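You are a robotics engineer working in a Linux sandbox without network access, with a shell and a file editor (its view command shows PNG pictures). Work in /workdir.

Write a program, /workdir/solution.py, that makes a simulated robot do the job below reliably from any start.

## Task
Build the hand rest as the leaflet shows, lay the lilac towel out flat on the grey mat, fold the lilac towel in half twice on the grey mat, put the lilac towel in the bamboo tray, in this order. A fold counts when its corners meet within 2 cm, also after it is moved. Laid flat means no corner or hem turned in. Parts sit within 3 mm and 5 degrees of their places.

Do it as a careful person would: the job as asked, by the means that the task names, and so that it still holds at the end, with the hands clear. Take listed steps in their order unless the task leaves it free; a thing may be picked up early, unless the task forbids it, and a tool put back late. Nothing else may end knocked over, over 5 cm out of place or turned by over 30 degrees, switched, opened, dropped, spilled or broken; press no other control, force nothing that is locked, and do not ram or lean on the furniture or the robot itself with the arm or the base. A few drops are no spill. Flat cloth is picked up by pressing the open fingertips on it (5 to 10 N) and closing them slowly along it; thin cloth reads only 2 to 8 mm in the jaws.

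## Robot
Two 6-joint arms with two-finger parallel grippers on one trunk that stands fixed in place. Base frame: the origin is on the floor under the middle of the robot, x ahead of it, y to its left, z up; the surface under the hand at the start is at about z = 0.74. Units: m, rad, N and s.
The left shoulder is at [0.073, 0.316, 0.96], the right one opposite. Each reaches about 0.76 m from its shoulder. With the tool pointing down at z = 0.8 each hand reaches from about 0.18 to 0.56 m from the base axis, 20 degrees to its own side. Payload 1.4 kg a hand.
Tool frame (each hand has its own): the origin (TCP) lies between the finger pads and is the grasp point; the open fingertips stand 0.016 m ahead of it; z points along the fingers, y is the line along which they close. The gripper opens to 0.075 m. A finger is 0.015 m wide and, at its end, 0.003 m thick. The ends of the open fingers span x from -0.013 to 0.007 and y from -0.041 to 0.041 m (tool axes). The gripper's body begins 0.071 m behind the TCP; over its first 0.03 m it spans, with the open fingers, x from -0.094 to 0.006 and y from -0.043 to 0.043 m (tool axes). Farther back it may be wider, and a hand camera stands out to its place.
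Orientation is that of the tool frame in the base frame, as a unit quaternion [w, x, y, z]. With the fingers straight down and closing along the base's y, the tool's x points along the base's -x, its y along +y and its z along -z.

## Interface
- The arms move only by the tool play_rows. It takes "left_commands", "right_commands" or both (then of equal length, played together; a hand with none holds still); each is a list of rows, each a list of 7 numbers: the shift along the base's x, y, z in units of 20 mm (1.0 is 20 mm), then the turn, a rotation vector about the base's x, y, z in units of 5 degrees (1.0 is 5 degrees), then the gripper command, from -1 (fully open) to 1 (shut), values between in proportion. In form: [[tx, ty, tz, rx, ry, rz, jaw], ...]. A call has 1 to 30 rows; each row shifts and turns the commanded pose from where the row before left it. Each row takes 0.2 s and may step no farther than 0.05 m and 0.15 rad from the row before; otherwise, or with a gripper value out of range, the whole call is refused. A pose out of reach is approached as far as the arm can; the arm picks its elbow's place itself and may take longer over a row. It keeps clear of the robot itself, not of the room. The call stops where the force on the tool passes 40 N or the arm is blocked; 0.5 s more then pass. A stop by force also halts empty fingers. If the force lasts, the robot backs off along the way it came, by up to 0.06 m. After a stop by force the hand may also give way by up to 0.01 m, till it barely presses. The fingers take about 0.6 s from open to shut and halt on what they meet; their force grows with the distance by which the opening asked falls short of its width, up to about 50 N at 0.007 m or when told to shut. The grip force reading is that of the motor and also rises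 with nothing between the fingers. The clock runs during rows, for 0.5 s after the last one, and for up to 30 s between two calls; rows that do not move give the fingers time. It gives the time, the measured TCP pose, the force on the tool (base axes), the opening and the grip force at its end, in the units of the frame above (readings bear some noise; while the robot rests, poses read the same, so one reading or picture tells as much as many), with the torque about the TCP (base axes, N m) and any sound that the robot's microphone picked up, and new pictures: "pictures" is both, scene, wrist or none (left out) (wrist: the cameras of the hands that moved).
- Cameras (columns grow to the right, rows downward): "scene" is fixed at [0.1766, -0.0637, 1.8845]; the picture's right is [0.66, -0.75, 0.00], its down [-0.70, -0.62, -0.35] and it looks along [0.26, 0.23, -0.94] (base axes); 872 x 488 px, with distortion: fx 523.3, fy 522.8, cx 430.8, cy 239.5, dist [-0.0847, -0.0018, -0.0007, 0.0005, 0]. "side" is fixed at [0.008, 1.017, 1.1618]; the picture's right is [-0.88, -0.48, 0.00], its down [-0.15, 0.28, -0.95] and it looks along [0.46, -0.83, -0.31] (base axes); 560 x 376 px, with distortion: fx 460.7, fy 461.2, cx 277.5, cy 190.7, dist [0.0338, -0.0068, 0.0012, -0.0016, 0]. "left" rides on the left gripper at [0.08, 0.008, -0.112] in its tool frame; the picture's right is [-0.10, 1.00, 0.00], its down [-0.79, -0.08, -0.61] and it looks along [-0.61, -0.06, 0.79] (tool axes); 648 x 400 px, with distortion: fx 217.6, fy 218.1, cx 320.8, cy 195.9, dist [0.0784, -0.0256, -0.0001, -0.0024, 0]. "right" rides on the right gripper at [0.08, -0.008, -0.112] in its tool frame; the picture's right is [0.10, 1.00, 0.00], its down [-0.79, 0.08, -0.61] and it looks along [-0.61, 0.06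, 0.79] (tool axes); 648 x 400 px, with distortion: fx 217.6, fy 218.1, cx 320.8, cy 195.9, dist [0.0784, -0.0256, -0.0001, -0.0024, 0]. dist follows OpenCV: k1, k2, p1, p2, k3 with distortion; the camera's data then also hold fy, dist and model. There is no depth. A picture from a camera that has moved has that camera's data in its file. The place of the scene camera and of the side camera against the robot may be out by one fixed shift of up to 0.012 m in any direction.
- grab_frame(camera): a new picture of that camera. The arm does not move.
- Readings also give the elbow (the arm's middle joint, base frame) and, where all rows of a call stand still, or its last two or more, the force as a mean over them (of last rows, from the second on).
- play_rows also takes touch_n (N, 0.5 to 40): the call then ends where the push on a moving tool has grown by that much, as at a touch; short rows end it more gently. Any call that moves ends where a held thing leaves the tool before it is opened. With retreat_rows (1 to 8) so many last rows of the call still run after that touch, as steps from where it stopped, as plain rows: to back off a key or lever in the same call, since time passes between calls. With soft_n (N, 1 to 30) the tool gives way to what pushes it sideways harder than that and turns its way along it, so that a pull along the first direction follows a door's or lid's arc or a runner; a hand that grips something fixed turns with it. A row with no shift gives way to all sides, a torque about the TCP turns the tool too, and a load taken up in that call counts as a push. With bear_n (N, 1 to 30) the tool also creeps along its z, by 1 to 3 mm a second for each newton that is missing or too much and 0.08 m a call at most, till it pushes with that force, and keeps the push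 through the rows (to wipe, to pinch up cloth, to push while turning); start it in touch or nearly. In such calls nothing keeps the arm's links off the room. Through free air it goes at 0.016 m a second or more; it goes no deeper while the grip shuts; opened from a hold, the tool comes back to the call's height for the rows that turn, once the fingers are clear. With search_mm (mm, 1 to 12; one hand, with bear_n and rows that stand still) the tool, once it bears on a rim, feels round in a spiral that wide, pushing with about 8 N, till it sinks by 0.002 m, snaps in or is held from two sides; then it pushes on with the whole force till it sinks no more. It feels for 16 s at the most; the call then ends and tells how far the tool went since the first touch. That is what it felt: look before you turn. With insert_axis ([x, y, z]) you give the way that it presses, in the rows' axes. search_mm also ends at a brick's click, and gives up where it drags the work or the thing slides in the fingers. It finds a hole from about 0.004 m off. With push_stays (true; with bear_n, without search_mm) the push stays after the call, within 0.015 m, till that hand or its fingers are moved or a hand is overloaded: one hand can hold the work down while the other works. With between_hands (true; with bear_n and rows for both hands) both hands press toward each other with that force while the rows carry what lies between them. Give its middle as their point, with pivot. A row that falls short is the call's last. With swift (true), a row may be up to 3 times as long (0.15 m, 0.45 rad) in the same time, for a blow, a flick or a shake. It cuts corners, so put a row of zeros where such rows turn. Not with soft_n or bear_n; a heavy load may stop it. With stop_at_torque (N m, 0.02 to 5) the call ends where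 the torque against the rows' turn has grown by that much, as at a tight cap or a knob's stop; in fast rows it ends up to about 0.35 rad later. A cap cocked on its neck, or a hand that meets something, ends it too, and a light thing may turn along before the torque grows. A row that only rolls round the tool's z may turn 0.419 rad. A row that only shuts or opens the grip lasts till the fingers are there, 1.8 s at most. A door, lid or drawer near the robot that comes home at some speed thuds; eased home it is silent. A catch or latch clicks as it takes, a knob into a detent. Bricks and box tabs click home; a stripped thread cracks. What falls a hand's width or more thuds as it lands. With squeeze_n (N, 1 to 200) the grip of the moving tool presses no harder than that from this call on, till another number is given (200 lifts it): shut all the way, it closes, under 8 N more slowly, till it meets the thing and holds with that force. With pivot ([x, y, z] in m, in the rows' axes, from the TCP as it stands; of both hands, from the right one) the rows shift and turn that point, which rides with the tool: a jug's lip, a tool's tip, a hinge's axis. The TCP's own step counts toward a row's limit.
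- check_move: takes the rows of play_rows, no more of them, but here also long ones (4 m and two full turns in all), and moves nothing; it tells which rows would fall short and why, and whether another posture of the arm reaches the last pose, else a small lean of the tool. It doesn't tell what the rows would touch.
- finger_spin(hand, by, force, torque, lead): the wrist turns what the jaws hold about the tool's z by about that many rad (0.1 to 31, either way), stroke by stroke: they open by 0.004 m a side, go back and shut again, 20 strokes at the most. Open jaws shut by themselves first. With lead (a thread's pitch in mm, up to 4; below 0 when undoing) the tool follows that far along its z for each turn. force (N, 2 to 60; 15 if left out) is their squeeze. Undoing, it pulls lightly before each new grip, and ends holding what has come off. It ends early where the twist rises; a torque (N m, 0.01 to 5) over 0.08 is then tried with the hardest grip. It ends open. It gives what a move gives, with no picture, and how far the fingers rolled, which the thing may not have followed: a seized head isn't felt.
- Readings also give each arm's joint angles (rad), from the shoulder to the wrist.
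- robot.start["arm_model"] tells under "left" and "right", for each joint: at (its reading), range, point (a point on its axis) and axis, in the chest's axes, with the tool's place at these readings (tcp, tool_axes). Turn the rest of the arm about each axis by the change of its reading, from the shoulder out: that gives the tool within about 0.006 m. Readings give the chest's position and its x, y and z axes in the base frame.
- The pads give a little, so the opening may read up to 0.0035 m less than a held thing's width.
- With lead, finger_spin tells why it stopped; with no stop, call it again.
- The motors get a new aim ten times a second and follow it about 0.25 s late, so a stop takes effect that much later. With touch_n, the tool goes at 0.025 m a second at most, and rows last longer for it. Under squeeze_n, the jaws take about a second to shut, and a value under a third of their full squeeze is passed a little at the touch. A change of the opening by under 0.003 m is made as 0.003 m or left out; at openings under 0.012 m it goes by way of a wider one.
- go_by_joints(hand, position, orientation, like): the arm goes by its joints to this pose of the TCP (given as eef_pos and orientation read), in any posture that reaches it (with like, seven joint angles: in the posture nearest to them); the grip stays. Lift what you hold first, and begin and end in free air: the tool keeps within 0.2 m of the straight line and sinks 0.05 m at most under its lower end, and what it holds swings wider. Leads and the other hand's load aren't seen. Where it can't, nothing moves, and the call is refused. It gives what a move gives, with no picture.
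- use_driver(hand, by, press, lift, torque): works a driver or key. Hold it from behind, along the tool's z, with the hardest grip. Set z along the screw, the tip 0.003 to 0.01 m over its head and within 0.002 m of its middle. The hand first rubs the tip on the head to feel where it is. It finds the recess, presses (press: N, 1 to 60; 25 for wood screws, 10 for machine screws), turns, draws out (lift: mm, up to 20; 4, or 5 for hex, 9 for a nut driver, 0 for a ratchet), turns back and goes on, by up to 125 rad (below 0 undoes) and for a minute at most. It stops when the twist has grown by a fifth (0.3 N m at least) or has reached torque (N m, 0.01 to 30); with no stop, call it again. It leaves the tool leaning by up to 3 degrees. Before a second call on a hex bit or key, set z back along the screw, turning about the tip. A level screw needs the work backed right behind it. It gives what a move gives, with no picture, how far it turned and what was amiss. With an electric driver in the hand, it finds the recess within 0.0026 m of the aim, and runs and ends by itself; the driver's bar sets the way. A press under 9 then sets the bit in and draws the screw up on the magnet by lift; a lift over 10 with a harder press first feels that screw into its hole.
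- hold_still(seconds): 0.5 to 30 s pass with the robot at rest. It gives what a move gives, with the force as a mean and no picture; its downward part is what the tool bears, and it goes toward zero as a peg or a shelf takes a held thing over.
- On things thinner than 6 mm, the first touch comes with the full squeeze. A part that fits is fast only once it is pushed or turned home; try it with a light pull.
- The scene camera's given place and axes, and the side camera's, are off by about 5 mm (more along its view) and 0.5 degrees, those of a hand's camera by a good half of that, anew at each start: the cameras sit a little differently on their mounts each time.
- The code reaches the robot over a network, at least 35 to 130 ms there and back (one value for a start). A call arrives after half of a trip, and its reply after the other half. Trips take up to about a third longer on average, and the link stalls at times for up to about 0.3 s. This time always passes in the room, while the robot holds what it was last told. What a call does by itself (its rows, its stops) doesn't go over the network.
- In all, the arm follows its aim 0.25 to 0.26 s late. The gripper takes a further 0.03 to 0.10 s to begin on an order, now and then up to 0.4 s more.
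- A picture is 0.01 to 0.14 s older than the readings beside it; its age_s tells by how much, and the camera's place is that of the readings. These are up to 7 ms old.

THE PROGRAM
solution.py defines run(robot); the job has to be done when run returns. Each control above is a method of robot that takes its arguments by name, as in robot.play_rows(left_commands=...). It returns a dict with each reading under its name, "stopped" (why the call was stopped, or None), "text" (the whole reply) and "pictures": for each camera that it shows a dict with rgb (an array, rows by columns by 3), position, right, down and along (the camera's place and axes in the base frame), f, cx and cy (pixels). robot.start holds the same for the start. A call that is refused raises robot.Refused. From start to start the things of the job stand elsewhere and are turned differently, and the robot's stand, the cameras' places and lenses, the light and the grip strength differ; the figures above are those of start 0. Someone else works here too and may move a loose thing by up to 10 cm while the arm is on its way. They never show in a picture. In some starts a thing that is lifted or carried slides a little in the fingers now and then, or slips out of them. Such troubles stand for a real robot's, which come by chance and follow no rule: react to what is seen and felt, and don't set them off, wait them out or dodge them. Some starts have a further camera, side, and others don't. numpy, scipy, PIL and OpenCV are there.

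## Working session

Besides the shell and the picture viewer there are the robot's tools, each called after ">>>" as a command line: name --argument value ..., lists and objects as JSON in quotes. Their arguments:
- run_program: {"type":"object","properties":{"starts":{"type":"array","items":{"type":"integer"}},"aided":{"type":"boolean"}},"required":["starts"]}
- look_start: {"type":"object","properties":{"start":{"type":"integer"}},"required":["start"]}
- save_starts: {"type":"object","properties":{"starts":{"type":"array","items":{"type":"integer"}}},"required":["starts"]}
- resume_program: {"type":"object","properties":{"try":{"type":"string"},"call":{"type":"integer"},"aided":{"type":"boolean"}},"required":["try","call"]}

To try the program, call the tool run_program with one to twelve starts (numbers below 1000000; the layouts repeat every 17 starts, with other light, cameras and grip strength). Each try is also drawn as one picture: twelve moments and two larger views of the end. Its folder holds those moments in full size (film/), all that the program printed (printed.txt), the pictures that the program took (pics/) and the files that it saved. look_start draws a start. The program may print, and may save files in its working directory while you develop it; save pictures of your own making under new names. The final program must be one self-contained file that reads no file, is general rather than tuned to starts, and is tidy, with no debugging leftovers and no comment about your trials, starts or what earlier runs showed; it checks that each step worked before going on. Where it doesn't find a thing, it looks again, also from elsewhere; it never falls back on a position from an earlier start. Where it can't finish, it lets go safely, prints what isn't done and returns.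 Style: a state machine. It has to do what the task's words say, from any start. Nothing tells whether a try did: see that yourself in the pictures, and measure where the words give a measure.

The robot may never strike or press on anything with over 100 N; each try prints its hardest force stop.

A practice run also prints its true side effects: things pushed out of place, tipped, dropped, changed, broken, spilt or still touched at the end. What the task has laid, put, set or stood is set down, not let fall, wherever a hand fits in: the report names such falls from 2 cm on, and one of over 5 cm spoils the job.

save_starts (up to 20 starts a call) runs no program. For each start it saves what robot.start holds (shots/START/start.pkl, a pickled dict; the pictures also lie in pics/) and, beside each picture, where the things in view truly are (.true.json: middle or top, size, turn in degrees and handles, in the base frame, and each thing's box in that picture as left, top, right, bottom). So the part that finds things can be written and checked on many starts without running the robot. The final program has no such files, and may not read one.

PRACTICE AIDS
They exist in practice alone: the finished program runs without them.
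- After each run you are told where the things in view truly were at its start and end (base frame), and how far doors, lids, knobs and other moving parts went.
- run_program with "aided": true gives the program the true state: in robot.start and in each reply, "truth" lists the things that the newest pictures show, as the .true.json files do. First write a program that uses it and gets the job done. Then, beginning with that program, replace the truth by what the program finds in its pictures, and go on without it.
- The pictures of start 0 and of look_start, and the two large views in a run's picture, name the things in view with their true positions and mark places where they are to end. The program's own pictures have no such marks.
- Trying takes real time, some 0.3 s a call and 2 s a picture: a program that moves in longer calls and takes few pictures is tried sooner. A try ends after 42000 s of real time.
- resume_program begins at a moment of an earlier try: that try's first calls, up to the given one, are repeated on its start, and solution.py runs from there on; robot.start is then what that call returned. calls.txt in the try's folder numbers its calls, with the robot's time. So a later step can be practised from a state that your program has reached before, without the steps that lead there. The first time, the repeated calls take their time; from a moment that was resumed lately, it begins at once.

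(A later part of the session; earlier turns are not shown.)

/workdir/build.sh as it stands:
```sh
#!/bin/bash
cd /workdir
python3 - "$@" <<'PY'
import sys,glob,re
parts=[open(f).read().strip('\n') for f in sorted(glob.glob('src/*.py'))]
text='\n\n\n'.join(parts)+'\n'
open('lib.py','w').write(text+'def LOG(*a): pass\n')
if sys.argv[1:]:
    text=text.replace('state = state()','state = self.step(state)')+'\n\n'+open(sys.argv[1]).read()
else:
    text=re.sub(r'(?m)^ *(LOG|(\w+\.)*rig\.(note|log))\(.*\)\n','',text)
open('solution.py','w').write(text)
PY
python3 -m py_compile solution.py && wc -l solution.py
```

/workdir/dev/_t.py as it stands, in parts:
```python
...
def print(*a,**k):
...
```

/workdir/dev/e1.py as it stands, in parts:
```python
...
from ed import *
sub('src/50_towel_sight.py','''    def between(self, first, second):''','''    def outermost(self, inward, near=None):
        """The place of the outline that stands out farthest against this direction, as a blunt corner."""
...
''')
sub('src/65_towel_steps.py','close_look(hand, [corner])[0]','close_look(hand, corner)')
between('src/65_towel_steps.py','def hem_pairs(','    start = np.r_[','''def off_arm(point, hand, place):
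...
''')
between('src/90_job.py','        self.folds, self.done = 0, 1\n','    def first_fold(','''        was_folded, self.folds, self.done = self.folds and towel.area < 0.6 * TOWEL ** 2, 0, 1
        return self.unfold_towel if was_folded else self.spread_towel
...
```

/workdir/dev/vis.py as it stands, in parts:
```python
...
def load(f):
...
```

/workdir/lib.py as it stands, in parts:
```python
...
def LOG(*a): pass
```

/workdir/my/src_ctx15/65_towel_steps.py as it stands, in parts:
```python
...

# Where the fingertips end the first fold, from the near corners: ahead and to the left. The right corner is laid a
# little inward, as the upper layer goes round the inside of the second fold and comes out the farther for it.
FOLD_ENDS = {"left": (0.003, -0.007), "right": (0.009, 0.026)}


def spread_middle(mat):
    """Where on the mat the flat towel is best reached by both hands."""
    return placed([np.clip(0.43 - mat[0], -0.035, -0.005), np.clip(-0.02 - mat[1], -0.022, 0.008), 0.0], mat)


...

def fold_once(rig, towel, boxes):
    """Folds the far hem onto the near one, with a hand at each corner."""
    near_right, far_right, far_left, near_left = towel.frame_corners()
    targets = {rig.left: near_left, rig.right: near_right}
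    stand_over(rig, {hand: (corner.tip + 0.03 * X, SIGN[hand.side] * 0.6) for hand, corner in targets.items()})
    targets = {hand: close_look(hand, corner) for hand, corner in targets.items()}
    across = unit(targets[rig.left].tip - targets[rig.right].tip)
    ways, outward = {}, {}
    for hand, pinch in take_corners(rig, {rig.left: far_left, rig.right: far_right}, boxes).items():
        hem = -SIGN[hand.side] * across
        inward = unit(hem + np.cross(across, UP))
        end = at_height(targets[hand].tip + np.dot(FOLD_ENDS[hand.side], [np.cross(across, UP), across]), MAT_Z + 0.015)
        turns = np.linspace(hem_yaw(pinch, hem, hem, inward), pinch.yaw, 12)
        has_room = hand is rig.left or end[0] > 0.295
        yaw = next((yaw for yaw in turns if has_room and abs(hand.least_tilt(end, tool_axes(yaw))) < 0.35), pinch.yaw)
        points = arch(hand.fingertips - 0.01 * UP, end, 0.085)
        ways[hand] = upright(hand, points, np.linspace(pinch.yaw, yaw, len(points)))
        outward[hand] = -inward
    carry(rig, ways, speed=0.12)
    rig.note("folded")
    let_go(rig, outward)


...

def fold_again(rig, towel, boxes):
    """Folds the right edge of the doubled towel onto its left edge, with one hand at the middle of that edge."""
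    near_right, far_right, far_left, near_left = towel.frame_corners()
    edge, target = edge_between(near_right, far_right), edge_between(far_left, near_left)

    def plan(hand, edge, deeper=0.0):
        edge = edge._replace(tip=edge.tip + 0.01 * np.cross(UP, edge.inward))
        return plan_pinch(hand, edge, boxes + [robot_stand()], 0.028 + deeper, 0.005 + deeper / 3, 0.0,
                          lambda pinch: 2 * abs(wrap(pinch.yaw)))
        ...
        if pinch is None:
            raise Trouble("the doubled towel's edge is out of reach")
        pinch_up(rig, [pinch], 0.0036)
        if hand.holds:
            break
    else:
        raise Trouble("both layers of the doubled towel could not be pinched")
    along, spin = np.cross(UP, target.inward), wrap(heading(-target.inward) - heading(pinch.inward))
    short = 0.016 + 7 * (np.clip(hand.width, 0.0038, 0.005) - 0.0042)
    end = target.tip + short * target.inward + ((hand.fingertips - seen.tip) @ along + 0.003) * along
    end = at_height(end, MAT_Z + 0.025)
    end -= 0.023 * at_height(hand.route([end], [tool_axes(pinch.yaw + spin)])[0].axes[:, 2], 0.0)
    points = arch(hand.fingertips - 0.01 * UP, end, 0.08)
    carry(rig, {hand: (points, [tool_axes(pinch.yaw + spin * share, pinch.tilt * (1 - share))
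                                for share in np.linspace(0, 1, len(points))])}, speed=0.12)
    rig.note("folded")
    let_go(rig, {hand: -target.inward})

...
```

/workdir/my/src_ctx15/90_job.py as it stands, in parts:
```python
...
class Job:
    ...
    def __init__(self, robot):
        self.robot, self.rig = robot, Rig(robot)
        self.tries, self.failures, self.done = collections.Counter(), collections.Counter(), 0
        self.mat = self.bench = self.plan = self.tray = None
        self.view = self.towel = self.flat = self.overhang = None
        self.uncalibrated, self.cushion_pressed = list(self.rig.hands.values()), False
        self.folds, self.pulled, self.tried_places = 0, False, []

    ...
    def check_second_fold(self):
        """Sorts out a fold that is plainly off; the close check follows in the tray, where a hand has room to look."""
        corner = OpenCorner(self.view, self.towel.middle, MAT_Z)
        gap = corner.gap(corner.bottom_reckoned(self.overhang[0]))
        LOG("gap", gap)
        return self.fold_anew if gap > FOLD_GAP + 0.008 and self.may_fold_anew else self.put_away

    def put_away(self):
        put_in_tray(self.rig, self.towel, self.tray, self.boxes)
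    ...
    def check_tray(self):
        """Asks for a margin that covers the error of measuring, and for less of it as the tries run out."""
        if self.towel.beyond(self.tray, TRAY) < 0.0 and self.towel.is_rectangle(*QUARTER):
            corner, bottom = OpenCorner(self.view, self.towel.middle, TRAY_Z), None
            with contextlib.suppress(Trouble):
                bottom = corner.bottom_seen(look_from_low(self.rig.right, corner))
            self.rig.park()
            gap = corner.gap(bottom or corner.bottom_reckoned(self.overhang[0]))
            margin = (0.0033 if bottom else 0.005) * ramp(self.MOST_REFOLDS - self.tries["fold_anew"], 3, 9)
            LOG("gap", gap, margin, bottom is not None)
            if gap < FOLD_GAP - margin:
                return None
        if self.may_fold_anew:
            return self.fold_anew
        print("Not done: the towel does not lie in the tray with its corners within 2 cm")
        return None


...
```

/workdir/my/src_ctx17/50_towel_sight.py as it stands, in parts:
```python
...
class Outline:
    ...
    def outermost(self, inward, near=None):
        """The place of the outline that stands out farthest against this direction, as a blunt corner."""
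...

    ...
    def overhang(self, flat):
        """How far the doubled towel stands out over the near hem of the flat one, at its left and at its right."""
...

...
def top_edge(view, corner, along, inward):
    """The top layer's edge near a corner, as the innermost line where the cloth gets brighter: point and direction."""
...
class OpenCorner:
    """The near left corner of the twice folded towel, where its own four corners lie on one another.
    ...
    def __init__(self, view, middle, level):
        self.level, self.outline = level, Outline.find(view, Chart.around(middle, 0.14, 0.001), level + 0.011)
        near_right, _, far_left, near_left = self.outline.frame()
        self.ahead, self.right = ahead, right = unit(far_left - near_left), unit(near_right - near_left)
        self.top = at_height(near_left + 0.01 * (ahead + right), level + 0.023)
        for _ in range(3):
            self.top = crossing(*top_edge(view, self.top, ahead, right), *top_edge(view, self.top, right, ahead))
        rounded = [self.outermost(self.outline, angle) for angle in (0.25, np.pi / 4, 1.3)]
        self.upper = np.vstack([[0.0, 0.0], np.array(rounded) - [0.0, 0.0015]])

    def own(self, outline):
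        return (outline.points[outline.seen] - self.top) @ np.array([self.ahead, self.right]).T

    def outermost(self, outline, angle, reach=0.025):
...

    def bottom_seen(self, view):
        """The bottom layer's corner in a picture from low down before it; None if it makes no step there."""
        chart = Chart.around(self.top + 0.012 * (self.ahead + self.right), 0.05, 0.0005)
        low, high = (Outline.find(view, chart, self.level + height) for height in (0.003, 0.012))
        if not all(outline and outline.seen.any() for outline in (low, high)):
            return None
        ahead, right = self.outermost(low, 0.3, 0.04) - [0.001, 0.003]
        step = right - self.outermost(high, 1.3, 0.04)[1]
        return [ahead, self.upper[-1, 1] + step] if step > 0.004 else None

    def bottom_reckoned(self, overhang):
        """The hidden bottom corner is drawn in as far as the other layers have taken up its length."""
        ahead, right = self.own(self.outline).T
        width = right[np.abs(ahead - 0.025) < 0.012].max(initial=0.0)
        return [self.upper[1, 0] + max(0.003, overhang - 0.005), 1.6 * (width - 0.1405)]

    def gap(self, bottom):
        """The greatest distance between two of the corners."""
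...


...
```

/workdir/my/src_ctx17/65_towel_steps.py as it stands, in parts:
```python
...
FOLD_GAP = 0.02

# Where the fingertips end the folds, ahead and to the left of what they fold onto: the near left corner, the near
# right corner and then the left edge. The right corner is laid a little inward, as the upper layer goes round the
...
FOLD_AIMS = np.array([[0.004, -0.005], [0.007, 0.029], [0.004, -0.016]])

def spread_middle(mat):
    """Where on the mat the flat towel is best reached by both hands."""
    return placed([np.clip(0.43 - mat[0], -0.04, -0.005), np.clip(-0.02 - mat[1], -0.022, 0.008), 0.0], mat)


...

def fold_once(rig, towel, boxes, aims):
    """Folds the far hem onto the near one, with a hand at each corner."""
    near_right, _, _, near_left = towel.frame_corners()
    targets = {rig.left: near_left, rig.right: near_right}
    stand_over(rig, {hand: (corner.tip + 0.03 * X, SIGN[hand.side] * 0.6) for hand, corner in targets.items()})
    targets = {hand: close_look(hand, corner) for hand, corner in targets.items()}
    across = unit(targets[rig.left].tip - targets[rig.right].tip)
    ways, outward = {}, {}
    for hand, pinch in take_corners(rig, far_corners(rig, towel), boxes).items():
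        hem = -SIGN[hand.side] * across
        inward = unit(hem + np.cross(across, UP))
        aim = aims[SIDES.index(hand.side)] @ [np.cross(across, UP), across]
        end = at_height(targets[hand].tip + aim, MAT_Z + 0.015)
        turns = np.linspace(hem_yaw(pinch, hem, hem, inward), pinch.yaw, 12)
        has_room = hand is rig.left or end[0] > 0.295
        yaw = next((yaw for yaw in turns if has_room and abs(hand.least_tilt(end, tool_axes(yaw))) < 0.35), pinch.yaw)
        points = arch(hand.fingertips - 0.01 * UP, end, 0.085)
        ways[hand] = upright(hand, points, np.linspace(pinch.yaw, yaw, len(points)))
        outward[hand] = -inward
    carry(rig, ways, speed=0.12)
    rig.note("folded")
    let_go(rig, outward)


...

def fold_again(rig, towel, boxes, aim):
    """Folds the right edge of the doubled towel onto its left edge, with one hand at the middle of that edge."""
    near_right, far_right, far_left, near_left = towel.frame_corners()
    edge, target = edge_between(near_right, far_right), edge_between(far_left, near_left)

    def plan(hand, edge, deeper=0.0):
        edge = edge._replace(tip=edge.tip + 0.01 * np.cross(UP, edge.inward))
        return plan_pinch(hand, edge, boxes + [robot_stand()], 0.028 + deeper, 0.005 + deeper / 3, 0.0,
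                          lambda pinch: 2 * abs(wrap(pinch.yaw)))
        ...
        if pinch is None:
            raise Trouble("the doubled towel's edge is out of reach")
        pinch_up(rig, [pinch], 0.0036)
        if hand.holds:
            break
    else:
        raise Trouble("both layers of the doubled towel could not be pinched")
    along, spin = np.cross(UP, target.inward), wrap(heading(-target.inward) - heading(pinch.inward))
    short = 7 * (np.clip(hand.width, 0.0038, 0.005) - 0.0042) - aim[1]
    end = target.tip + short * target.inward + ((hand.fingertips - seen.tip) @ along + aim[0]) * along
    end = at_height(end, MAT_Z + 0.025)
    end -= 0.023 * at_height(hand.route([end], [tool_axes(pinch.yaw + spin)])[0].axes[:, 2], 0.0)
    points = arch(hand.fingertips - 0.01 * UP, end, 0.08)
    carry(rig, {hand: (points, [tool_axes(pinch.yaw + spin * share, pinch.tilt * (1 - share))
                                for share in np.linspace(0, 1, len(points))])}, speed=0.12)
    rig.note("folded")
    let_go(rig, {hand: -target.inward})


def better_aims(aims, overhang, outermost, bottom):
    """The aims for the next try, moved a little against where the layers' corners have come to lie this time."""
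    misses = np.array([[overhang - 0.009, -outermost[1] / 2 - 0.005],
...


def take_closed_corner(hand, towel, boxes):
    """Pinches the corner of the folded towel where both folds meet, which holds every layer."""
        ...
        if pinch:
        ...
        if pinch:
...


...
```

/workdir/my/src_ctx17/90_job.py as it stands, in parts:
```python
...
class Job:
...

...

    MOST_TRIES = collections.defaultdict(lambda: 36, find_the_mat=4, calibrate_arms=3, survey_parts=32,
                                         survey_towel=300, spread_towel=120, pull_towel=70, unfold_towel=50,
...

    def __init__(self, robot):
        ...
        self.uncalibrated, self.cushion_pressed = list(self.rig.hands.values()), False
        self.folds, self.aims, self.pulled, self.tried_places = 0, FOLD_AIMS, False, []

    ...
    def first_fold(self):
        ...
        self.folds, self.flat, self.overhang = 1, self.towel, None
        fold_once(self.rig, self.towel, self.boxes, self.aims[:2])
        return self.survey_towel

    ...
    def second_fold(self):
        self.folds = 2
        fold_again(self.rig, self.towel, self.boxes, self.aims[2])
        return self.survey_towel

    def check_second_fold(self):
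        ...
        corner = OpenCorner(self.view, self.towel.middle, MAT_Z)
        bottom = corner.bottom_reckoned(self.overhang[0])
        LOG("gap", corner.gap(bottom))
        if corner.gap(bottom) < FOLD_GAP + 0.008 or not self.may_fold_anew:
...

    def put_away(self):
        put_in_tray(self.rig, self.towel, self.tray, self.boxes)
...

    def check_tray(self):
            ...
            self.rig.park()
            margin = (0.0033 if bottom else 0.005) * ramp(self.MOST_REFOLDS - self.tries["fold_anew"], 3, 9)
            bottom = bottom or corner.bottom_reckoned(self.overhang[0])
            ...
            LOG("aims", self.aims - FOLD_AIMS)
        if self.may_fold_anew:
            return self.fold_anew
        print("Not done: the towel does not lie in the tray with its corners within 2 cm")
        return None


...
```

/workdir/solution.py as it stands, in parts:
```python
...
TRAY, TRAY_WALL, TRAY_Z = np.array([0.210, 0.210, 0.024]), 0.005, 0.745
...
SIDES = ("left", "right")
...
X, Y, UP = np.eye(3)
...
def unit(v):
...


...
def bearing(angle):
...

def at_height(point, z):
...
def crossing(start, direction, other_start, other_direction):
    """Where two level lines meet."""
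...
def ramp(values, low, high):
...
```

View /workdir/my/a.png

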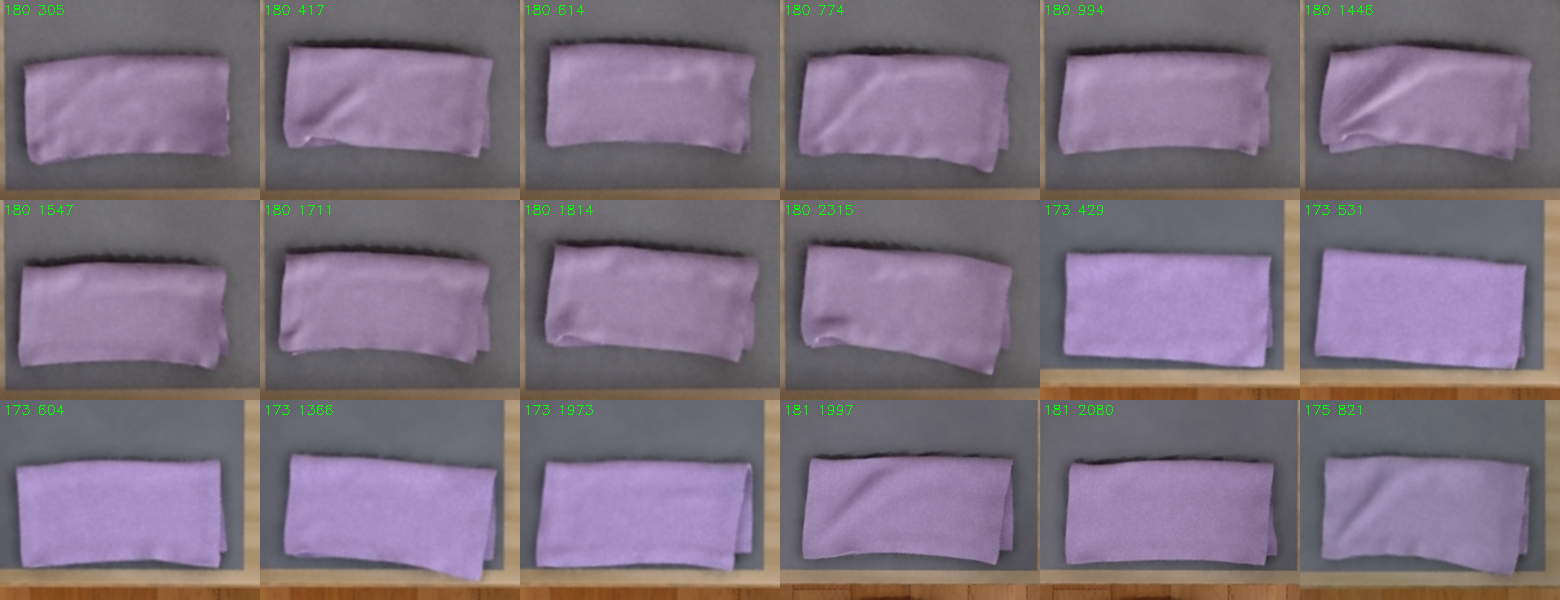

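```bash
cd /workdir && python3 - <<'E'
p='src/50_towel_sight.py'; s=open(p).read()
old=s[s.index("        self.ahead, self.right = ahead, right = unit(far_left"):s.index("    def own(self, outline):")]
new='''        side, hem = unit(far_left - near_left), unit(near_right - near_left)
        self.ahead, self.right = side, np.cross(side, UP)
        self.top = at_height(near_left + 0.01 * (side + hem), level + 0.023)
        for _ in range(3):
            self.top = crossing(*top_edge(view, self.top, side, hem), *top_edge(view, self.top, hem, side))
        self.upper = np.array([[0.0, 0.0]] + [self.sharp_corner(angle) for angle in (0.25, np.pi / 4, 1.3)])

'''
s=s.replace(old,new)
s=s.replace('''    def bottom_seen(self, view):''','''    def sharp_corner(self, angle):
        """The corner that stands out most against this direction, which the picture's blur has rounded off."""
        return self.outermost(self.outline, angle) - 0.007 * (1 - bearing(angle)[:2]) - [0.0, 0.001]

    def bottom_seen(self, view):''')
open(p,'w').write(s)

p='src/65_towel_steps.py'; s=open(p).read()
s=s.replace("np.clip(0.43 - mat[0], -0.04, -0.005)","np.clip(0.43 - mat[0], -0.035, -0.005)")
s=s.replace(s[s.index("def better_aims("):s.index("def take_closed_corner(")],"")
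s=s.replace(s[s.index("# Where the fingertips end the folds"):s.index("def spread_middle(")],'''# Where the fingertips end the first fold, from the near corners: ahead and to the left. The right corner is laid a
# little inward, as the upper layer goes round the inside of the second fold and comes out the farther for it.
FOLD_ENDS = {"left": (0.004, -0.004), "right": (0.009, 0.029)}


''')
s=s.replace("def fold_once(rig, towel, boxes, aims):","def fold_once(rig, towel, boxes):")
s=s.replace("aim = aims[SIDES.index(hand.side)] @ [np.cross(across, UP), across]","aim = np.dot(FOLD_ENDS[hand.side], [np.cross(across, UP), across])")
s=s.replace("def fold_again(rig, towel, boxes, aim):","def fold_again(rig, towel, boxes):")
s=s.replace("short = 7 * (np.clip(hand.width, 0.0038, 0.005) - 0.0042) - aim[1]","short = 0.016 + 7 * (np.clip(hand.width, 0.0038, 0.005) - 0.0042)")
s=s.replace("@ along + aim[0]) * along","@ along + 0.003) * along")
open(p,'w').write(s)

p='src/90_job.py'; s=open(p).read()
s=s.replace("self.folds, self.aims, self.pulled, self.tried_places = 0, FOLD_AIMS, False, []","self.folds, self.pulled, self.tried_places = 0, False, []")
s=s.replace(", self.aims[:2])",")").replace(", self.aims[2])",")")
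s=s.replace(s[s.index("        bottom = corner.bottom_reckoned(self.overhang[0])\n        LOG(\"gap\", corner.gap(bottom))"):s.index("    def put_away(self):")],'''        gap = corner.gap(corner.bottom_reckoned(self.overhang[0]))
        LOG("gap", gap)
        return self.fold_anew if gap > FOLD_GAP + 0.008 and self.may_fold_anew else self.put_away

''')
s=s.replace(s[s.index("            margin = (0.0033"):s.index("        if self.may_fold_anew:\n            return self.fold_anew\n        print")],'''            gap = corner.gap(bottom or corner.bottom_reckoned(self.overhang[0]))
            margin = (0.0037 if bottom else 0.0055) * ramp(self.MOST_REFOLDS - self.tries["fold_anew"], 5, 25)
            LOG("gap", gap, margin)
            if gap < FOLD_GAP - margin:
                return None
''')
s=s.replace(s[s.index("    MOST_TRIES ="):s.index("    GOALS =")],'''    MOST_TRIES = collections.defaultdict(lambda: 60, find_the_mat=4, calibrate_arms=3, survey_parts=32,
                                         survey_towel=420, spread_towel=170, pull_towel=100, unfold_towel=80,
                                         first_fold=100)
    MOST_REFOLDS = 26
''')
open(p,'w').write(s)
E
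./build.sh && python3 dev/lint.py; grep -n "aim" solution.py; cd dev; cat > t_tr4.py <<'E'
from vis import *
D=[d for d in pickle.load(open('/workdir/my/tr.pkl','rb')) if not d['name'].startswith('74')]
np.set_printoptions(precision=1)
A=[]
for d in D:
    for k in 'sv':
        if d[k]: d[k].image=d[k].image.astype(np.float32)
    oc=OpenCorner(d['s'],d['mid'],TRAY_Z); b=oc.bottom_seen(d['v']) if d['v'] else None; br=oc.bottom_reckoned(d['oh'])
    ax=np.array([oc.ahead,oc.right]); c=d['c']; t=1e3*(c-c[3])@ax.T
    ahead,right=oc.own(oc.outline).T
    A.append(dict(name=d['name'],G=d['G'],E=1e3*oc.gap(b or br),t=t,up=1e3*oc.upper,b=None if b is None else 1e3*np.array(b),br=1e3*np.array(br),has=d['v'] is not None,w=1e3*right[np.abs(ahead-0.025)<0.012].max(),oh=1e3*d['oh']))
pickle.dump(A,open('/workdir/my/tr4.pkl','wb'))
P=lambda x:np.percentile(x,[0,5,25,50,75,95],axis=0).T
print('left',P([a['up'][3,1]-a['t'][:,1].min() for a in A])); print('near',P([a['up'][:,0].min()-a['t'][:,0].min() for a in A]))
print('left ahead',P([a['up'][3,0]-a['t'][a['t'][:,1].argmin(),0] for a in A]))
print('seen',P([a['b']-a['t'][0] for a in A if a['b'] is not None])); print('reck',P([a['br']-a['t'][0] for a in A])); print('reck unseen',P([a['br']-a['t'][0] for a in A if a['has'] and a['b'] is None]))
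G=np.array([a['G'] for a in A]); E=np.array([a['E'] for a in A]); seen=np.array([a['b'] is not None for a in A]); M=E+np.where(seen,0,1.8)
print('err seen',P((E-G)[seen]),'reck',P((E-G)[~seen])); bad=np.sort(M[G>20.4]); good=M[G<=20.4]; print(bad[:7],[int((good<b).sum()) for b in (15,16.3,17,18,19)],len(good))
print([(a['name'],round(a['E']),round(a['G'])) for a in A[-12:]])
E
python3 t_tr4.py
```

```text
2482 solution.py
undefined set()
1484:            aim = Solid(seat.points(nudge), seat.axes)
1485:            self.lower(aim, depth + 0.005)
1486:            high = self.press(aim, 7)
1488:                high = self.press(aim, 16)
2129:        aim = np.dot(FOLD_ENDS[hand.side], [np.cross(across, UP), across])
2130:        end = at_height(targets[hand].tip + aim, MAT_Z + 0.015)
left [-25.4  -4.6  -2.   -0.8   0.5   2.6]
near [-4.1 -2.   0.   0.4  1.7  5.1]
left ahead [-23.9  -7.9  -1.    0.8   3.2   7.4]
seen [[-5.6 -4.3 -2.7 -0.8  1.9  5.3]
 [-5.7 -5.2 -2.4 -1.5 -0.2  1.3]]
reck [[-15.1  -6.3   1.1   3.    5.2  11. ]
 [-37.1  -9.5  -4.7  -2.2   2.1   6.8]]
reck unseen [[-6.7 -3.6 -0.2  2.   2.5 14. ]
 [-9.5 -8.8 -3.7 -2.4  2.   8.3]]
err seen [-5.5 -4.4 -1.2 -0.4  1.   5. ] reck [-13.2  -6.9  -2.    0.1   2.5   8.6]
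[14.2 15.5 17.  19.5 20.  20.3 20.7] [21, 29, 35, 39, 44] 72
[('7_172', 15, 17), ('7_173', 18, 17), ('7_174', 15, 15), ('7_175', 13, 13), ('7_176', 15, 16), ('7_177', 25, 27), ('7_178', 18, 18), ('7_179', 10, 15), ('7_180', 30, 26), ('7_181', 19, 17), ('7_182', 11, 13), ('7_183', 12, 12)]
```

```bash
cd /workdir && sed -i 's/1.6 \* (width - 0.1405)/1.6 * (width - 0.1395)/' src/50_towel_sight.py && ./build.sh && python3 dev/lint.py && cd dev && python3 t_tr4.py | tail -3; cd .. && diff my/clean_107.py solution.py; cp solution.py my/clean_108.py
```

```text
2482 solution.py
undefined set()
err seen [-5.5 -4.4 -1.2 -0.4  1.   5. ] reck [-13.2  -6.4  -1.7   0.5   2.8   9.6]
[15.5 15.8 17.  19.5 20.  20.7 21. ] [21, 28, 35, 38, 40] 72
[('7_172', 15, 17), ('7_173', 18, 17), ('7_174', 15, 15), ('7_175', 13, 13), ('7_176', 15, 16), ('7_177', 25, 27), ('7_178', 19, 18), ('7_179', 12, 15), ('7_180', 30, 26), ('7_181', 19, 17), ('7_182', 13, 13), ('7_183', 14, 12)]
1247,1248c1247,1249
<         self.ahead, self.right = ahead, right = unit(far_left - near_left), unit(near_right - near_left)
<         self.top = at_height(near_left + 0.01 * (ahead + right), level + 0.023)
---
>         side, hem = unit(far_left - near_left), unit(near_right - near_left)
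>         self.ahead, self.right = side, np.cross(side, UP)
>         self.top = at_height(near_left + 0.01 * (side + hem), level + 0.023)
1250,1252c1251,1252
<             self.top = crossing(*top_edge(view, self.top, ahead, right), *top_edge(view, self.top, right, ahead))
<         rounded = [self.outermost(self.outline, angle) for angle in (0.25, np.pi / 4, 1.3)]
<         self.upper = np.vstack([[0.0, 0.0], np.array(rounded) - [0.0, 0.0015]])
---
>             self.top = crossing(*top_edge(view, self.top, side, hem), *top_edge(view, self.top, hem, side))
>         self.upper = np.array([[0.0, 0.0]] + [self.sharp_corner(angle) for angle in (0.25, np.pi / 4, 1.3)])
1260a1261,1264
>     def sharp_corner(self, angle):
>         """The corner that stands out most against this direction, which the picture's blur has rounded off."""
>         return self.outermost(self.outline, angle) - 0.007 * (1 - bearing(angle)[:2]) - [0.0, 0.001]
> 
1275c1279
<         return [self.upper[1, 0] + max(0.003, overhang - 0.005), 1.6 * (width - 0.1405)]
---
>         return [self.upper[1, 0] + max(0.003, overhang - 0.005), 1.6 * (width - 0.1395)]
1984,1987c1988,1990
< # Where the fingertips end the folds, ahead and to the left of what they fold onto: the near left corner, the near
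< # right corner and then the left edge. The right corner is laid a little inward, as the upper layer goes round the
< # inside of the second fold and comes out the farther for it.
< FOLD_AIMS = np.array([[0.004, -0.005], [0.007, 0.029], [0.004, -0.016]])
---
> # Where the fingertips end the first fold, from the near corners: ahead and to the left. The right corner is laid a
> # little inward, as the upper layer goes round the inside of the second fold and comes out the farther for it.
> FOLD_ENDS = {"left": (0.004, -0.004), "right": (0.009, 0.029)}
1992c1995
<     return placed([np.clip(0.43 - mat[0], -0.04, -0.005), np.clip(-0.02 - mat[1], -0.022, 0.008), 0.0], mat)
---
>     return placed([np.clip(0.43 - mat[0], -0.035, -0.005), np.clip(-0.02 - mat[1], -0.022, 0.008), 0.0], mat)
2115c2118
< def fold_once(rig, towel, boxes, aims):
---
> def fold_once(rig, towel, boxes):
2126c2129
<         aim = aims[SIDES.index(hand.side)] @ [np.cross(across, UP), across]
---
>         aim = np.dot(FOLD_ENDS[hand.side], [np.cross(across, UP), across])
2153c2156
< def fold_again(rig, towel, boxes, aim):
---
> def fold_again(rig, towel, boxes):
2181,2182c2184,2185
<     short = 7 * (np.clip(hand.width, 0.0038, 0.005) - 0.0042) - aim[1]
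<     end = target.tip + short * target.inward + ((hand.fingertips - seen.tip) @ along + aim[0]) * along
---
>     short = 0.016 + 7 * (np.clip(hand.width, 0.0038, 0.005) - 0.0042)
>     end = target.tip + short * target.inward + ((hand.fingertips - seen.tip) @ along + 0.003) * along
2191,2198d2193
< def better_aims(aims, overhang, outermost, bottom):
<     """The aims for the next try, moved a little against where the layers' corners have come to lie this time."""
<     misses = np.array([[overhang - 0.009, -outermost[1] / 2 - 0.005],
<                        [0.005 - outermost[0], -outermost[1] - 0.011],
<                        [bottom[0] - 0.003, -bottom[1]]])
<     return np.clip(aims + np.clip(misses / 4, -0.003, 0.003), FOLD_AIMS - 0.008, FOLD_AIMS + 0.008)
< 
< 
2249,2252c2244,2247
<     MOST_TRIES = collections.defaultdict(lambda: 36, find_the_mat=4, calibrate_arms=3, survey_parts=32,
<                                          survey_towel=300, spread_towel=120, pull_towel=70, unfold_towel=50,
<                                          first_fold=70)
<     MOST_REFOLDS = 17
---
>     MOST_TRIES = collections.defaultdict(lambda: 60, find_the_mat=4, calibrate_arms=3, survey_parts=32,
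>                                          survey_towel=420, spread_towel=170, pull_towel=100, unfold_towel=80,
>                                          first_fold=100)
>     MOST_REFOLDS = 26
2262c2257
<         self.folds, self.aims, self.pulled, self.tried_places = 0, FOLD_AIMS, False, []
---
>         self.folds, self.pulled, self.tried_places = 0, False, []
2439c2434
<         fold_once(self.rig, self.towel, self.boxes, self.aims[:2])
---
>         fold_once(self.rig, self.towel, self.boxes)
2456c2451
<         fold_again(self.rig, self.towel, self.boxes, self.aims[2])
---
>         fold_again(self.rig, self.towel, self.boxes)
2462,2466c2457,2458
<         bottom = corner.bottom_reckoned(self.overhang[0])
<         if corner.gap(bottom) < FOLD_GAP + 0.008 or not self.may_fold_anew:
<             return self.put_away
<         self.aims = (self.aims + better_aims(self.aims, self.overhang[0], corner.upper[-1], bottom)) / 2
<         return self.fold_anew
---
>         gap = corner.gap(corner.bottom_reckoned(self.overhang[0]))
>         return self.fold_anew if gap > FOLD_GAP + 0.008 and self.may_fold_anew else self.put_away
2479,2481c2471,2473
<             margin = (0.0033 if bottom else 0.005) * ramp(self.MOST_REFOLDS - self.tries["fold_anew"], 3, 9)
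<             bottom = bottom or corner.bottom_reckoned(self.overhang[0])
<             if corner.gap(bottom) < FOLD_GAP - margin:
---
>             gap = corner.gap(bottom or corner.bottom_reckoned(self.overhang[0]))
>             margin = (0.0037 if bottom else 0.0055) * ramp(self.MOST_REFOLDS - self.tries["fold_anew"], 5, 25)
>             if gap < FOLD_GAP - margin:
2483d2474
<             self.aims = better_aims(self.aims, self.overhang[0], corner.upper[-1], bottom)
```

>>> run_program --starts '[184,185,186,187,188,189,190,191,192,193,194,195]'

```text
start 184: the program ran to its end; ended at 1384 s after 698 calls; force stops 0; side effects: none; picture: runs/108_start184/film.png
truly, at the start (base frame, m): hand rest foot middle [0.499, 0.163, 0.75], turned 104.0 degrees; wrist cushion middle [0.564, 0.401, 0.76], turned -101.0 degrees; gold post middle [0.398, 0.257, 0.772], turned -81.0 degrees; gold post middle [0.321, 0.201, 0.772], turned -136.0 degrees; gold post middle [0.359, 0.355, 0.772], turned 1.0 degrees; lilac towel middle [0.418, -0.344, 0.759], its own corners [[0.498, -0.263, 0.744], [0.453, -0.372, 0.742], [0.452, -0.464, 0.743], [0.313, -0.255, 0.749]], 35% lying open; grey mat top [0.462, -0.05, 0.741], turned -90.0 degrees; tray top [0.627, -0.38, 0.745], turned -90.0 degrees
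truly, at the end (base frame, m): hand rest foot middle [0.431, 0.42, 0.749], turned 104.0 degrees; wrist cushion middle [0.431, 0.419, 0.821], turned -76.0 degrees; gold post middle [0.431, 0.42, 0.779], turned -56.0 degrees; gold post middle [0.448, 0.353, 0.779], turned -108.0 degrees; gold post middle [0.414, 0.488, 0.779], turned 18.0 degrees; lilac towel middle [0.627, -0.392, 0.757], its own corners [[0.55, -0.322, 0.757], [0.549, -0.328, 0.767], [0.551, -0.34, 0.748], [0.551, -0.326, 0.751]], 26% lying open; grey mat top [0.462, -0.05, 0.741], turned -90.0 degrees; tray top [0.627, -0.38, 0.745], turned -90.0 degrees

start 185: the program ran to its end; ended at 2612 s after 1296 calls; force stops 0; side effects: none; picture: runs/108_start185/film.png
truly, at the start (base frame, m): hand rest foot middle [0.577, 0.367, 0.75], turned 45.0 degrees; wrist cushion middle [0.411, 0.507, 0.76], turned 1.0 degrees; gold post middle [0.421, 0.426, 0.772], turned -106.0 degrees; gold post middle [0.339, 0.568, 0.772], turned 125.0 degrees; gold post middle [0.347, 0.389, 0.772], turned -55.0 degrees; lilac towel middle [0.451, -0.23, 0.761], its own corners [[0.549, -0.17, 0.743], [0.489, -0.274, 0.743], [0.484, -0.34, 0.75], [0.357, -0.132, 0.75]], 30% lying open; grey mat top [0.512, 0.15, 0.741], turned -90.0 degrees; tray top [0.677, -0.18, 0.745], turned -90.0 degrees
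truly, at the end (base frame, m): hand rest foot middle [0.437, 0.545, 0.749], turned 120.0 degrees; wrist cushion middle [0.438, 0.544, 0.821], turned -60.0 degrees; gold post middle [0.402, 0.605, 0.779], turned -84.0 degrees; gold post middle [0.472, 0.484, 0.779], turned 105.0 degrees; gold post middle [0.437, 0.544, 0.779], turned -41.0 degrees; lilac towel middle [0.673, -0.195, 0.757], its own corners [[0.605, -0.127, 0.764], [0.603, -0.111, 0.757], [0.6, -0.126, 0.751], [0.604, -0.136, 0.748]], 27% lying open; grey mat top [0.512, 0.15, 0.741], turned -90.0 degrees; tray top [0.677, -0.18, 0.745], turned -90.0 degrees
unfold towel: the towel slipped out of the fingers

start 186: the program ran to its end; ended at 714 s after 379 calls; force stops 0; side effects: none; picture: runs/108_start186/film.png
truly, at the start (base frame, m): hand rest foot middle [0.55, 0.405, 0.749], turned -6.0 degrees; wrist cushion middle [0.522, 0.624, 0.76], turned -84.0 degrees; gold post middle [0.317, 0.486, 0.772], turned 125.0 degrees; gold post middle [0.415, 0.543, 0.772], turned -125.0 degrees; gold post middle [0.361, 0.43, 0.772], turned -21.0 degrees; lilac towel middle [0.385, -0.184, 0.76], its own corners [[0.463, -0.1, 0.743], [0.417, -0.221, 0.742], [0.448, -0.274, 0.746], [0.255, -0.127, 0.749]], 34% lying open; grey mat top [0.462, 0.15, 0.741], turned -90.0 degrees; tray top [0.627, -0.18, 0.745], turned -90.0 degrees
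truly, at the end (base frame, m): hand rest foot middle [0.37, 0.634, 0.749], turned 40.0 degrees; wrist cushion middle [0.371, 0.634, 0.821], turned -140.0 degrees; gold post middle [0.37, 0.634, 0.779], turned 136.0 degrees; gold post middle [0.424, 0.679, 0.779], turned -113.0 degrees; gold post middle [0.316, 0.59, 0.779], turned 5.0 degrees; lilac towel middle [0.626, -0.198, 0.757], its own corners [[0.555, -0.141, 0.748], [0.549, -0.136, 0.764], [0.55, -0.127, 0.755], [0.56, -0.125, 0.75]], 26% lying open; grey mat top [0.462, 0.15, 0.741], turned -90.0 degrees; tray top [0.627, -0.18, 0.745], turned -90.0 degrees

start 187: the program ran to its end; ended at 958 s after 506 calls; force stops 0; side effects: none; picture: runs/108_start187/film.png
truly, at the start (base frame, m): hand rest foot middle [0.501, 0.342, 0.75], turned -159.0 degrees; wrist cushion middle [0.499, 0.481, 0.76], turned -3.0 degrees; gold post middle [0.276, 0.423, 0.772], turned 84.0 degrees; gold post middle [0.305, 0.332, 0.772], turned -16.0 degrees; gold post middle [0.288, 0.472, 0.772], turned -135.0 degrees; lilac towel middle [0.339, -0.218, 0.76], its own corners [[0.403, -0.126, 0.743], [0.368, -0.259, 0.743], [0.385, -0.331, 0.743], [0.221, -0.157, 0.749]], 36% lying open; grey mat top [0.412, 0.1, 0.741], turned -90.0 degrees; tray top [0.577, -0.23, 0.745], turned -90.0 degrees
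truly, at the end (base frame, m): hand rest foot middle [0.403, 0.592, 0.749], turned -159.0 degrees; wrist cushion middle [0.404, 0.592, 0.821], turned 21.0 degrees; gold post middle [0.403, 0.592, 0.779], turned 97.0 degrees; gold post middle [0.337, 0.567, 0.779], turned 23.0 degrees; gold post middle [0.468, 0.616, 0.779], turned -151.0 degrees; lilac towel middle [0.578, -0.231, 0.757], its own corners [[0.504, -0.168, 0.748], [0.502, -0.158, 0.753], [0.506, -0.161, 0.76], [0.506, -0.172, 0.765]], 26% lying open; grey mat top [0.412, 0.1, 0.741], turned -90.0 degrees; tray top [0.577, -0.23, 0.745], turned -90.0 degrees
unfold towel: the towel could not be pinched

start 188: the program ran to its end; ended at 1661 s after 842 calls; force stops 0; side effects: none; picture: runs/108_start188/film.png
truly, at the start (base frame, m): hand rest foot middle [0.505, 0.261, 0.75], turned -171.0 degrees; wrist cushion middle [0.525, 0.435, 0.76], turned 7.0 degrees; gold post middle [0.376, 0.37, 0.772], turned -170.0 degrees; gold post middle [0.597, 0.348, 0.772], turned 2.0 degrees; gold post middle [0.32, 0.334, 0.772], turned 140.0 degrees; lilac towel middle [0.421, -0.288, 0.761], its own corners [[0.495, -0.207, 0.743], [0.45, -0.32, 0.742], [0.476, -0.394, 0.754], [0.302, -0.215, 0.749]], 32% lying open; grey mat top [0.512, 0.05, 0.741], turned -90.0 degrees; tray top [0.677, -0.28, 0.745], turned -90.0 degrees
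truly, at the end (base frame, m): hand rest foot middle [0.436, 0.542, 0.749], turned -156.0 degrees; wrist cushion middle [0.437, 0.543, 0.821], turned 24.0 degrees; gold post middle [0.5, 0.57, 0.779], turned 121.0 degrees; gold post middle [0.371, 0.514, 0.779], turned 31.0 degrees; gold post middle [0.436, 0.542, 0.779], turned 167.0 degrees; lilac towel middle [0.693, -0.279, 0.757], its own corners [[0.635, -0.199, 0.752], [0.625, -0.211, 0.749], [0.621, -0.212, 0.765], [0.627, -0.198, 0.757]], 27% lying open; grey mat top [0.512, 0.05, 0.741], turned -90.0 degrees; tray top [0.677, -0.28, 0.745], turned -90.0 degrees
spread towel: the towel slipped out of the fingers
unfold towel: the towel could not be pinched
first fold: the towel slipped out of the fingers

start 189: the program ran to its end; ended at 2440 s after 1220 calls; force stops 0; side effects: none; picture: runs/108_start189/film.png
truly, at the start (base frame, m): hand rest foot middle [0.381, 0.238, 0.749], turned 84.0 degrees; wrist cushion middle [0.63, 0.198, 0.76], turned 3.0 degrees; gold post middle [0.485, 0.31, 0.772], turned -2.0 degrees; gold post middle [0.636, 0.278, 0.772], turned -178.0 degrees; gold post middle [0.346, 0.414, 0.772], turned -141.0 degrees; lilac towel middle [0.43, -0.365, 0.759], its own corners [[0.523, -0.297, 0.743], [0.468, -0.412, 0.743], [0.462, -0.482, 0.745], [0.324, -0.272, 0.749]], 36% lying open; grey mat top [0.512, -0.05, 0.741], turned -90.0 degrees; tray top [0.677, -0.38, 0.745], turned -90.0 degrees; bamboo tray middle [0.677, -0.38, 0.752], turned -90.0 degrees
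truly, at the end (base frame, m): hand rest foot middle [0.423, 0.383, 0.749], turned 54.0 degrees; wrist cushion middle [0.423, 0.384, 0.821], turned 54.0 degrees; gold post middle [0.382, 0.327, 0.779], turned 2.0 degrees; gold post middle [0.423, 0.383, 0.779], turned -162.0 degrees; gold post middle [0.465, 0.44, 0.779], turned -144.0 degrees; lilac towel middle [0.682, -0.382, 0.757], its own corners [[0.624, -0.303, 0.755], [0.618, -0.303, 0.763], [0.614, -0.315, 0.765], [0.617, -0.307, 0.754]], 26% lying open; grey mat top [0.512, -0.05, 0.741], turned -90.0 degrees; tray top [0.677, -0.38, 0.745], turned -90.0 degrees
spread towel: a hand did not get over the towel
unfold towel: the towel could not be pinched
spread towel: the towel slipped out of the fingers

start 190: the program ran to its end; ended at 978 s after 522 calls; force stops 0; side effects: none; picture: runs/108_start190/film.png
truly, at the start (base frame, m): hand rest foot middle [0.641, 0.435, 0.749], turned 78.0 degrees; wrist cushion middle [0.494, 0.513, 0.76], turned 64.0 degrees; gold post middle [0.383, 0.397, 0.772], turned -6.0 degrees; gold post middle [0.342, 0.414, 0.772], turned 12.0 degrees; gold post middle [0.388, 0.564, 0.772], turned -144.0 degrees; lilac towel middle [0.442, -0.239, 0.759], its own corners [[0.511, -0.144, 0.743], [0.48, -0.274, 0.743], [0.515, -0.323, 0.746], [0.297, -0.2, 0.75]], 35% lying open; grey mat top [0.512, 0.1, 0.741], turned -90.0 degrees; tray top [0.677, -0.23, 0.745], turned -90.0 degrees
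truly, at the end (base frame, m): hand rest foot middle [0.461, 0.468, 0.749], turned 172.0 degrees; wrist cushion middle [0.461, 0.468, 0.821], turned -8.0 degrees; gold post middle [0.531, 0.458, 0.779], turned -94.0 degrees; gold post middle [0.392, 0.478, 0.779], turned 18.0 degrees; gold post middle [0.461, 0.468, 0.779], turned -161.0 degrees; lilac towel middle [0.686, -0.24, 0.757], its own corners [[0.615, -0.176, 0.769], [0.617, -0.174, 0.749], [0.615, -0.166, 0.756], [0.623, -0.16, 0.758]], 26% lying open; grey mat top [0.512, 0.1, 0.741], turned -90.0 degrees; tray top [0.677, -0.23, 0.745], turned -90.0 degrees
place foot: the foot is not in the hand
place foot: the foot is not in the hand

start 191: the program ran to its end; ended at 822 s after 450 calls; force stops 0; side effects: none; picture: runs/108_start191/film.png
truly, at the start (base frame, m): hand rest foot middle [0.438, 0.254, 0.749], turned 3.0 degrees; wrist cushion middle [0.497, 0.426, 0.76], turned 62.0 degrees; gold post middle [0.285, 0.263, 0.772], turned -144.0 degrees; gold post middle [0.32, 0.411, 0.772], turned -6.0 degrees; gold post middle [0.262, 0.48, 0.772], turned 33.0 degrees; lilac towel middle [0.353, -0.375, 0.76], its own corners [[0.427, -0.286, 0.743], [0.387, -0.411, 0.743], [0.424, -0.462, 0.746], [0.212, -0.331, 0.751]], 34% lying open; grey mat top [0.412, 0.0, 0.741], turned -90.0 degrees; tray top [0.577, -0.33, 0.745], turned -90.0 degrees; leaflet middle [0.74, 0.274, 0.873], turned -83.0 degrees
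truly, at the end (base frame, m): hand rest foot middle [0.399, 0.531, 0.749], turned 33.0 degrees; wrist cushion middle [0.398, 0.53, 0.821], turned 33.0 degrees; gold post middle [0.34, 0.492, 0.779], turned -104.0 degrees; gold post middle [0.457, 0.568, 0.779], turned 5.0 degrees; gold post middle [0.399, 0.53, 0.779], turned 28.0 degrees; lilac towel middle [0.578, -0.328, 0.757], its own corners [[0.503, -0.265, 0.761], [0.502, -0.256, 0.758], [0.501, -0.271, 0.748], [0.503, -0.269, 0.767]], 26% lying open; grey mat top [0.412, 0.0, 0.741], turned -90.0 degrees; tray top [0.577, -0.33, 0.745], turned -90.0 degrees
spread towel: the towel slipped out of the fingers
first fold: a hand with the towel was stopped on its way

start 192: the program ran to its end; ended at 921 s after 483 calls; force stops 0; side effects: none; picture: runs/108_start192/film.png
truly, at the start (base frame, m): hand rest foot middle [0.508, 0.223, 0.75], turned -34.0 degrees; wrist cushion middle [0.545, 0.417, 0.76], turned 38.0 degrees; gold post middle [0.297, 0.236, 0.772], turned -71.0 degrees; gold post middle [0.324, 0.344, 0.772], turned -22.0 degrees; gold post middle [0.38, 0.306, 0.772], turned 90.0 degrees; lilac towel middle [0.369, -0.29, 0.759], its own corners [[0.456, -0.215, 0.743], [0.41, -0.335, 0.743], [0.414, -0.399, 0.747], [0.248, -0.214, 0.748]], 35% lying open; grey mat top [0.462, 0.0, 0.741], turned -90.0 degrees; tray top [0.627, -0.33, 0.745], turned -90.0 degrees
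truly, at the end (base frame, m): hand rest foot middle [0.403, 0.455, 0.749], turned 25.0 degrees; wrist cushion middle [0.404, 0.455, 0.821], turned 25.0 degrees; gold post middle [0.34, 0.425, 0.779], turned -30.0 degrees; gold post middle [0.466, 0.484, 0.779], turned -5.0 degrees; gold post middle [0.403, 0.455, 0.779], turned 115.0 degrees; lilac towel middle [0.633, -0.336, 0.757], its own corners [[0.558, -0.271, 0.748], [0.558, -0.276, 0.766], [0.563, -0.262, 0.761], [0.563, -0.263, 0.756]], 27% lying open; grey mat top [0.462, 0.0, 0.741], turned -90.0 degrees; tray top [0.627, -0.33, 0.745], turned -90.0 degrees
place foot: the foot is not in the hand

start 193: the program ran to its end; ended at 1683 s after 833 calls; force stops 0; side effects: none; picture: runs/108_start193/film.png
truly, at the start (base frame, m): hand rest foot middle [0.553, 0.252, 0.75], turned 123.0 degrees; wrist cushion middle [0.565, 0.485, 0.76], turned 18.0 degrees; gold post middle [0.395, 0.343, 0.772], turned 165.0 degrees; gold post middle [0.336, 0.367, 0.772], turned -79.0 degrees; gold post middle [0.376, 0.445, 0.772], turned 54.0 degrees; lilac towel middle [0.381, -0.246, 0.76], its own corners [[0.458, -0.172, 0.744], [0.412, -0.275, 0.742], [0.43, -0.348, 0.749], [0.272, -0.162, 0.749]], 32% lying open; grey mat top [0.462, 0.05, 0.741], turned -90.0 degrees; tray top [0.627, -0.28, 0.745], turned -90.0 degrees
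truly, at the end (base frame, m): hand rest foot middle [0.391, 0.567, 0.749], turned -147.0 degrees; wrist cushion middle [0.392, 0.567, 0.821], turned 33.0 degrees; gold post middle [0.332, 0.529, 0.779], turned -161.0 degrees; gold post middle [0.391, 0.566, 0.779], turned -82.0 degrees; gold post middle [0.45, 0.605, 0.779], turned 50.0 degrees; lilac towel middle [0.626, -0.294, 0.757], its own corners [[0.545, -0.233, 0.759], [0.55, -0.227, 0.754], [0.549, -0.241, 0.748], [0.544, -0.236, 0.766]], 26% lying open; grey mat top [0.462, 0.05, 0.741], turned -90.0 degrees; tray top [0.627, -0.28, 0.745], turned -90.0 degrees
fit post: the post is not in the hand
spread towel: the towel slipped out of the fingers
spread towel: a hand did not get down to the towel

start 194: the program ran to its end; ended at 862 s after 432 calls; force stops 0; side effects: none; picture: runs/108_start194/film.png
truly, at the start (base frame, m): hand rest foot middle [0.443, 0.247, 0.749], turned -165.0 degrees; wrist cushion middle [0.509, 0.427, 0.76], turned 13.0 degrees; gold post middle [0.282, 0.334, 0.772], turned 173.0 degrees; gold post middle [0.312, 0.422, 0.772], turned 31.0 degrees; gold post middle [0.301, 0.253, 0.772], turned -93.0 degrees; lilac towel middle [0.416, -0.357, 0.761], its own corners [[0.507, -0.294, 0.743], [0.453, -0.402, 0.743], [0.451, -0.466, 0.748], [0.314, -0.263, 0.75]], 32% lying open; grey mat top [0.462, 0.0, 0.741], turned -90.0 degrees; tray top [0.627, -0.33, 0.745], turned -90.0 degrees
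truly, at the end (base frame, m): hand rest foot middle [0.496, 0.316, 0.749], turned 179.0 degrees; wrist cushion middle [0.496, 0.316, 0.821], turned 0.0 degrees; gold post middle [0.426, 0.316, 0.779], turned 166.0 degrees; gold post middle [0.496, 0.316, 0.779], turned 7.0 degrees; gold post middle [0.566, 0.315, 0.779], turned -80.0 degrees; lilac towel middle [0.626, -0.328, 0.757], its own corners [[0.548, -0.27, 0.767], [0.552, -0.258, 0.76], [0.553, -0.256, 0.754], [0.55, -0.269, 0.748]], 27% lying open; grey mat top [0.462, 0.0, 0.741], turned -90.0 degrees; tray top [0.627, -0.33, 0.745], turned -90.0 degrees
place foot: the foot is not where it was

start 195: the program ran to its end; ended at 1288 s after 683 calls; force stops 0; side effects: none; picture: runs/108_start195/film.png
truly, at the start (base frame, m): hand rest foot middle [0.546, 0.151, 0.75], turned -97.0 degrees; wrist cushion middle [0.565, 0.325, 0.76], turned 173.0 degrees; gold post middle [0.353, 0.402, 0.772], turned -68.0 degrees; gold post middle [0.61, 0.404, 0.772], turned 33.0 degrees; gold post middle [0.43, 0.191, 0.772], turned 13.0 degrees; lilac towel middle [0.386, -0.367, 0.76], its own corners [[0.453, -0.279, 0.743], [0.421, -0.407, 0.743], [0.447, -0.472, 0.743], [0.269, -0.305, 0.749]], 33% lying open; grey mat top [0.462, -0.05, 0.741], turned -90.0 degrees; tray top [0.627, -0.38, 0.745], turned -90.0 degrees
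truly, at the end (base frame, m): hand rest foot middle [0.448, 0.503, 0.749], turned -7.0 degrees; wrist cushion middle [0.449, 0.503, 0.821], turned 173.0 degrees; gold post middle [0.518, 0.494, 0.779], turned -63.0 degrees; gold post middle [0.379, 0.511, 0.779], turned 57.0 degrees; gold post middle [0.448, 0.503, 0.779], turned 35.0 degrees; lilac towel middle [0.633, -0.392, 0.757], its own corners [[0.557, -0.331, 0.759], [0.557, -0.325, 0.753], [0.556, -0.335, 0.748], [0.554, -0.336, 0.77]], 26% lying open; grey mat top [0.462, -0.05, 0.741], turned -90.0 degrees; tray top [0.627, -0.38, 0.745], turned -90.0 degrees
fit post: the post is not in the hand
fit post: the post is not in the hand
unfold towel: the towel could not be pinched
```

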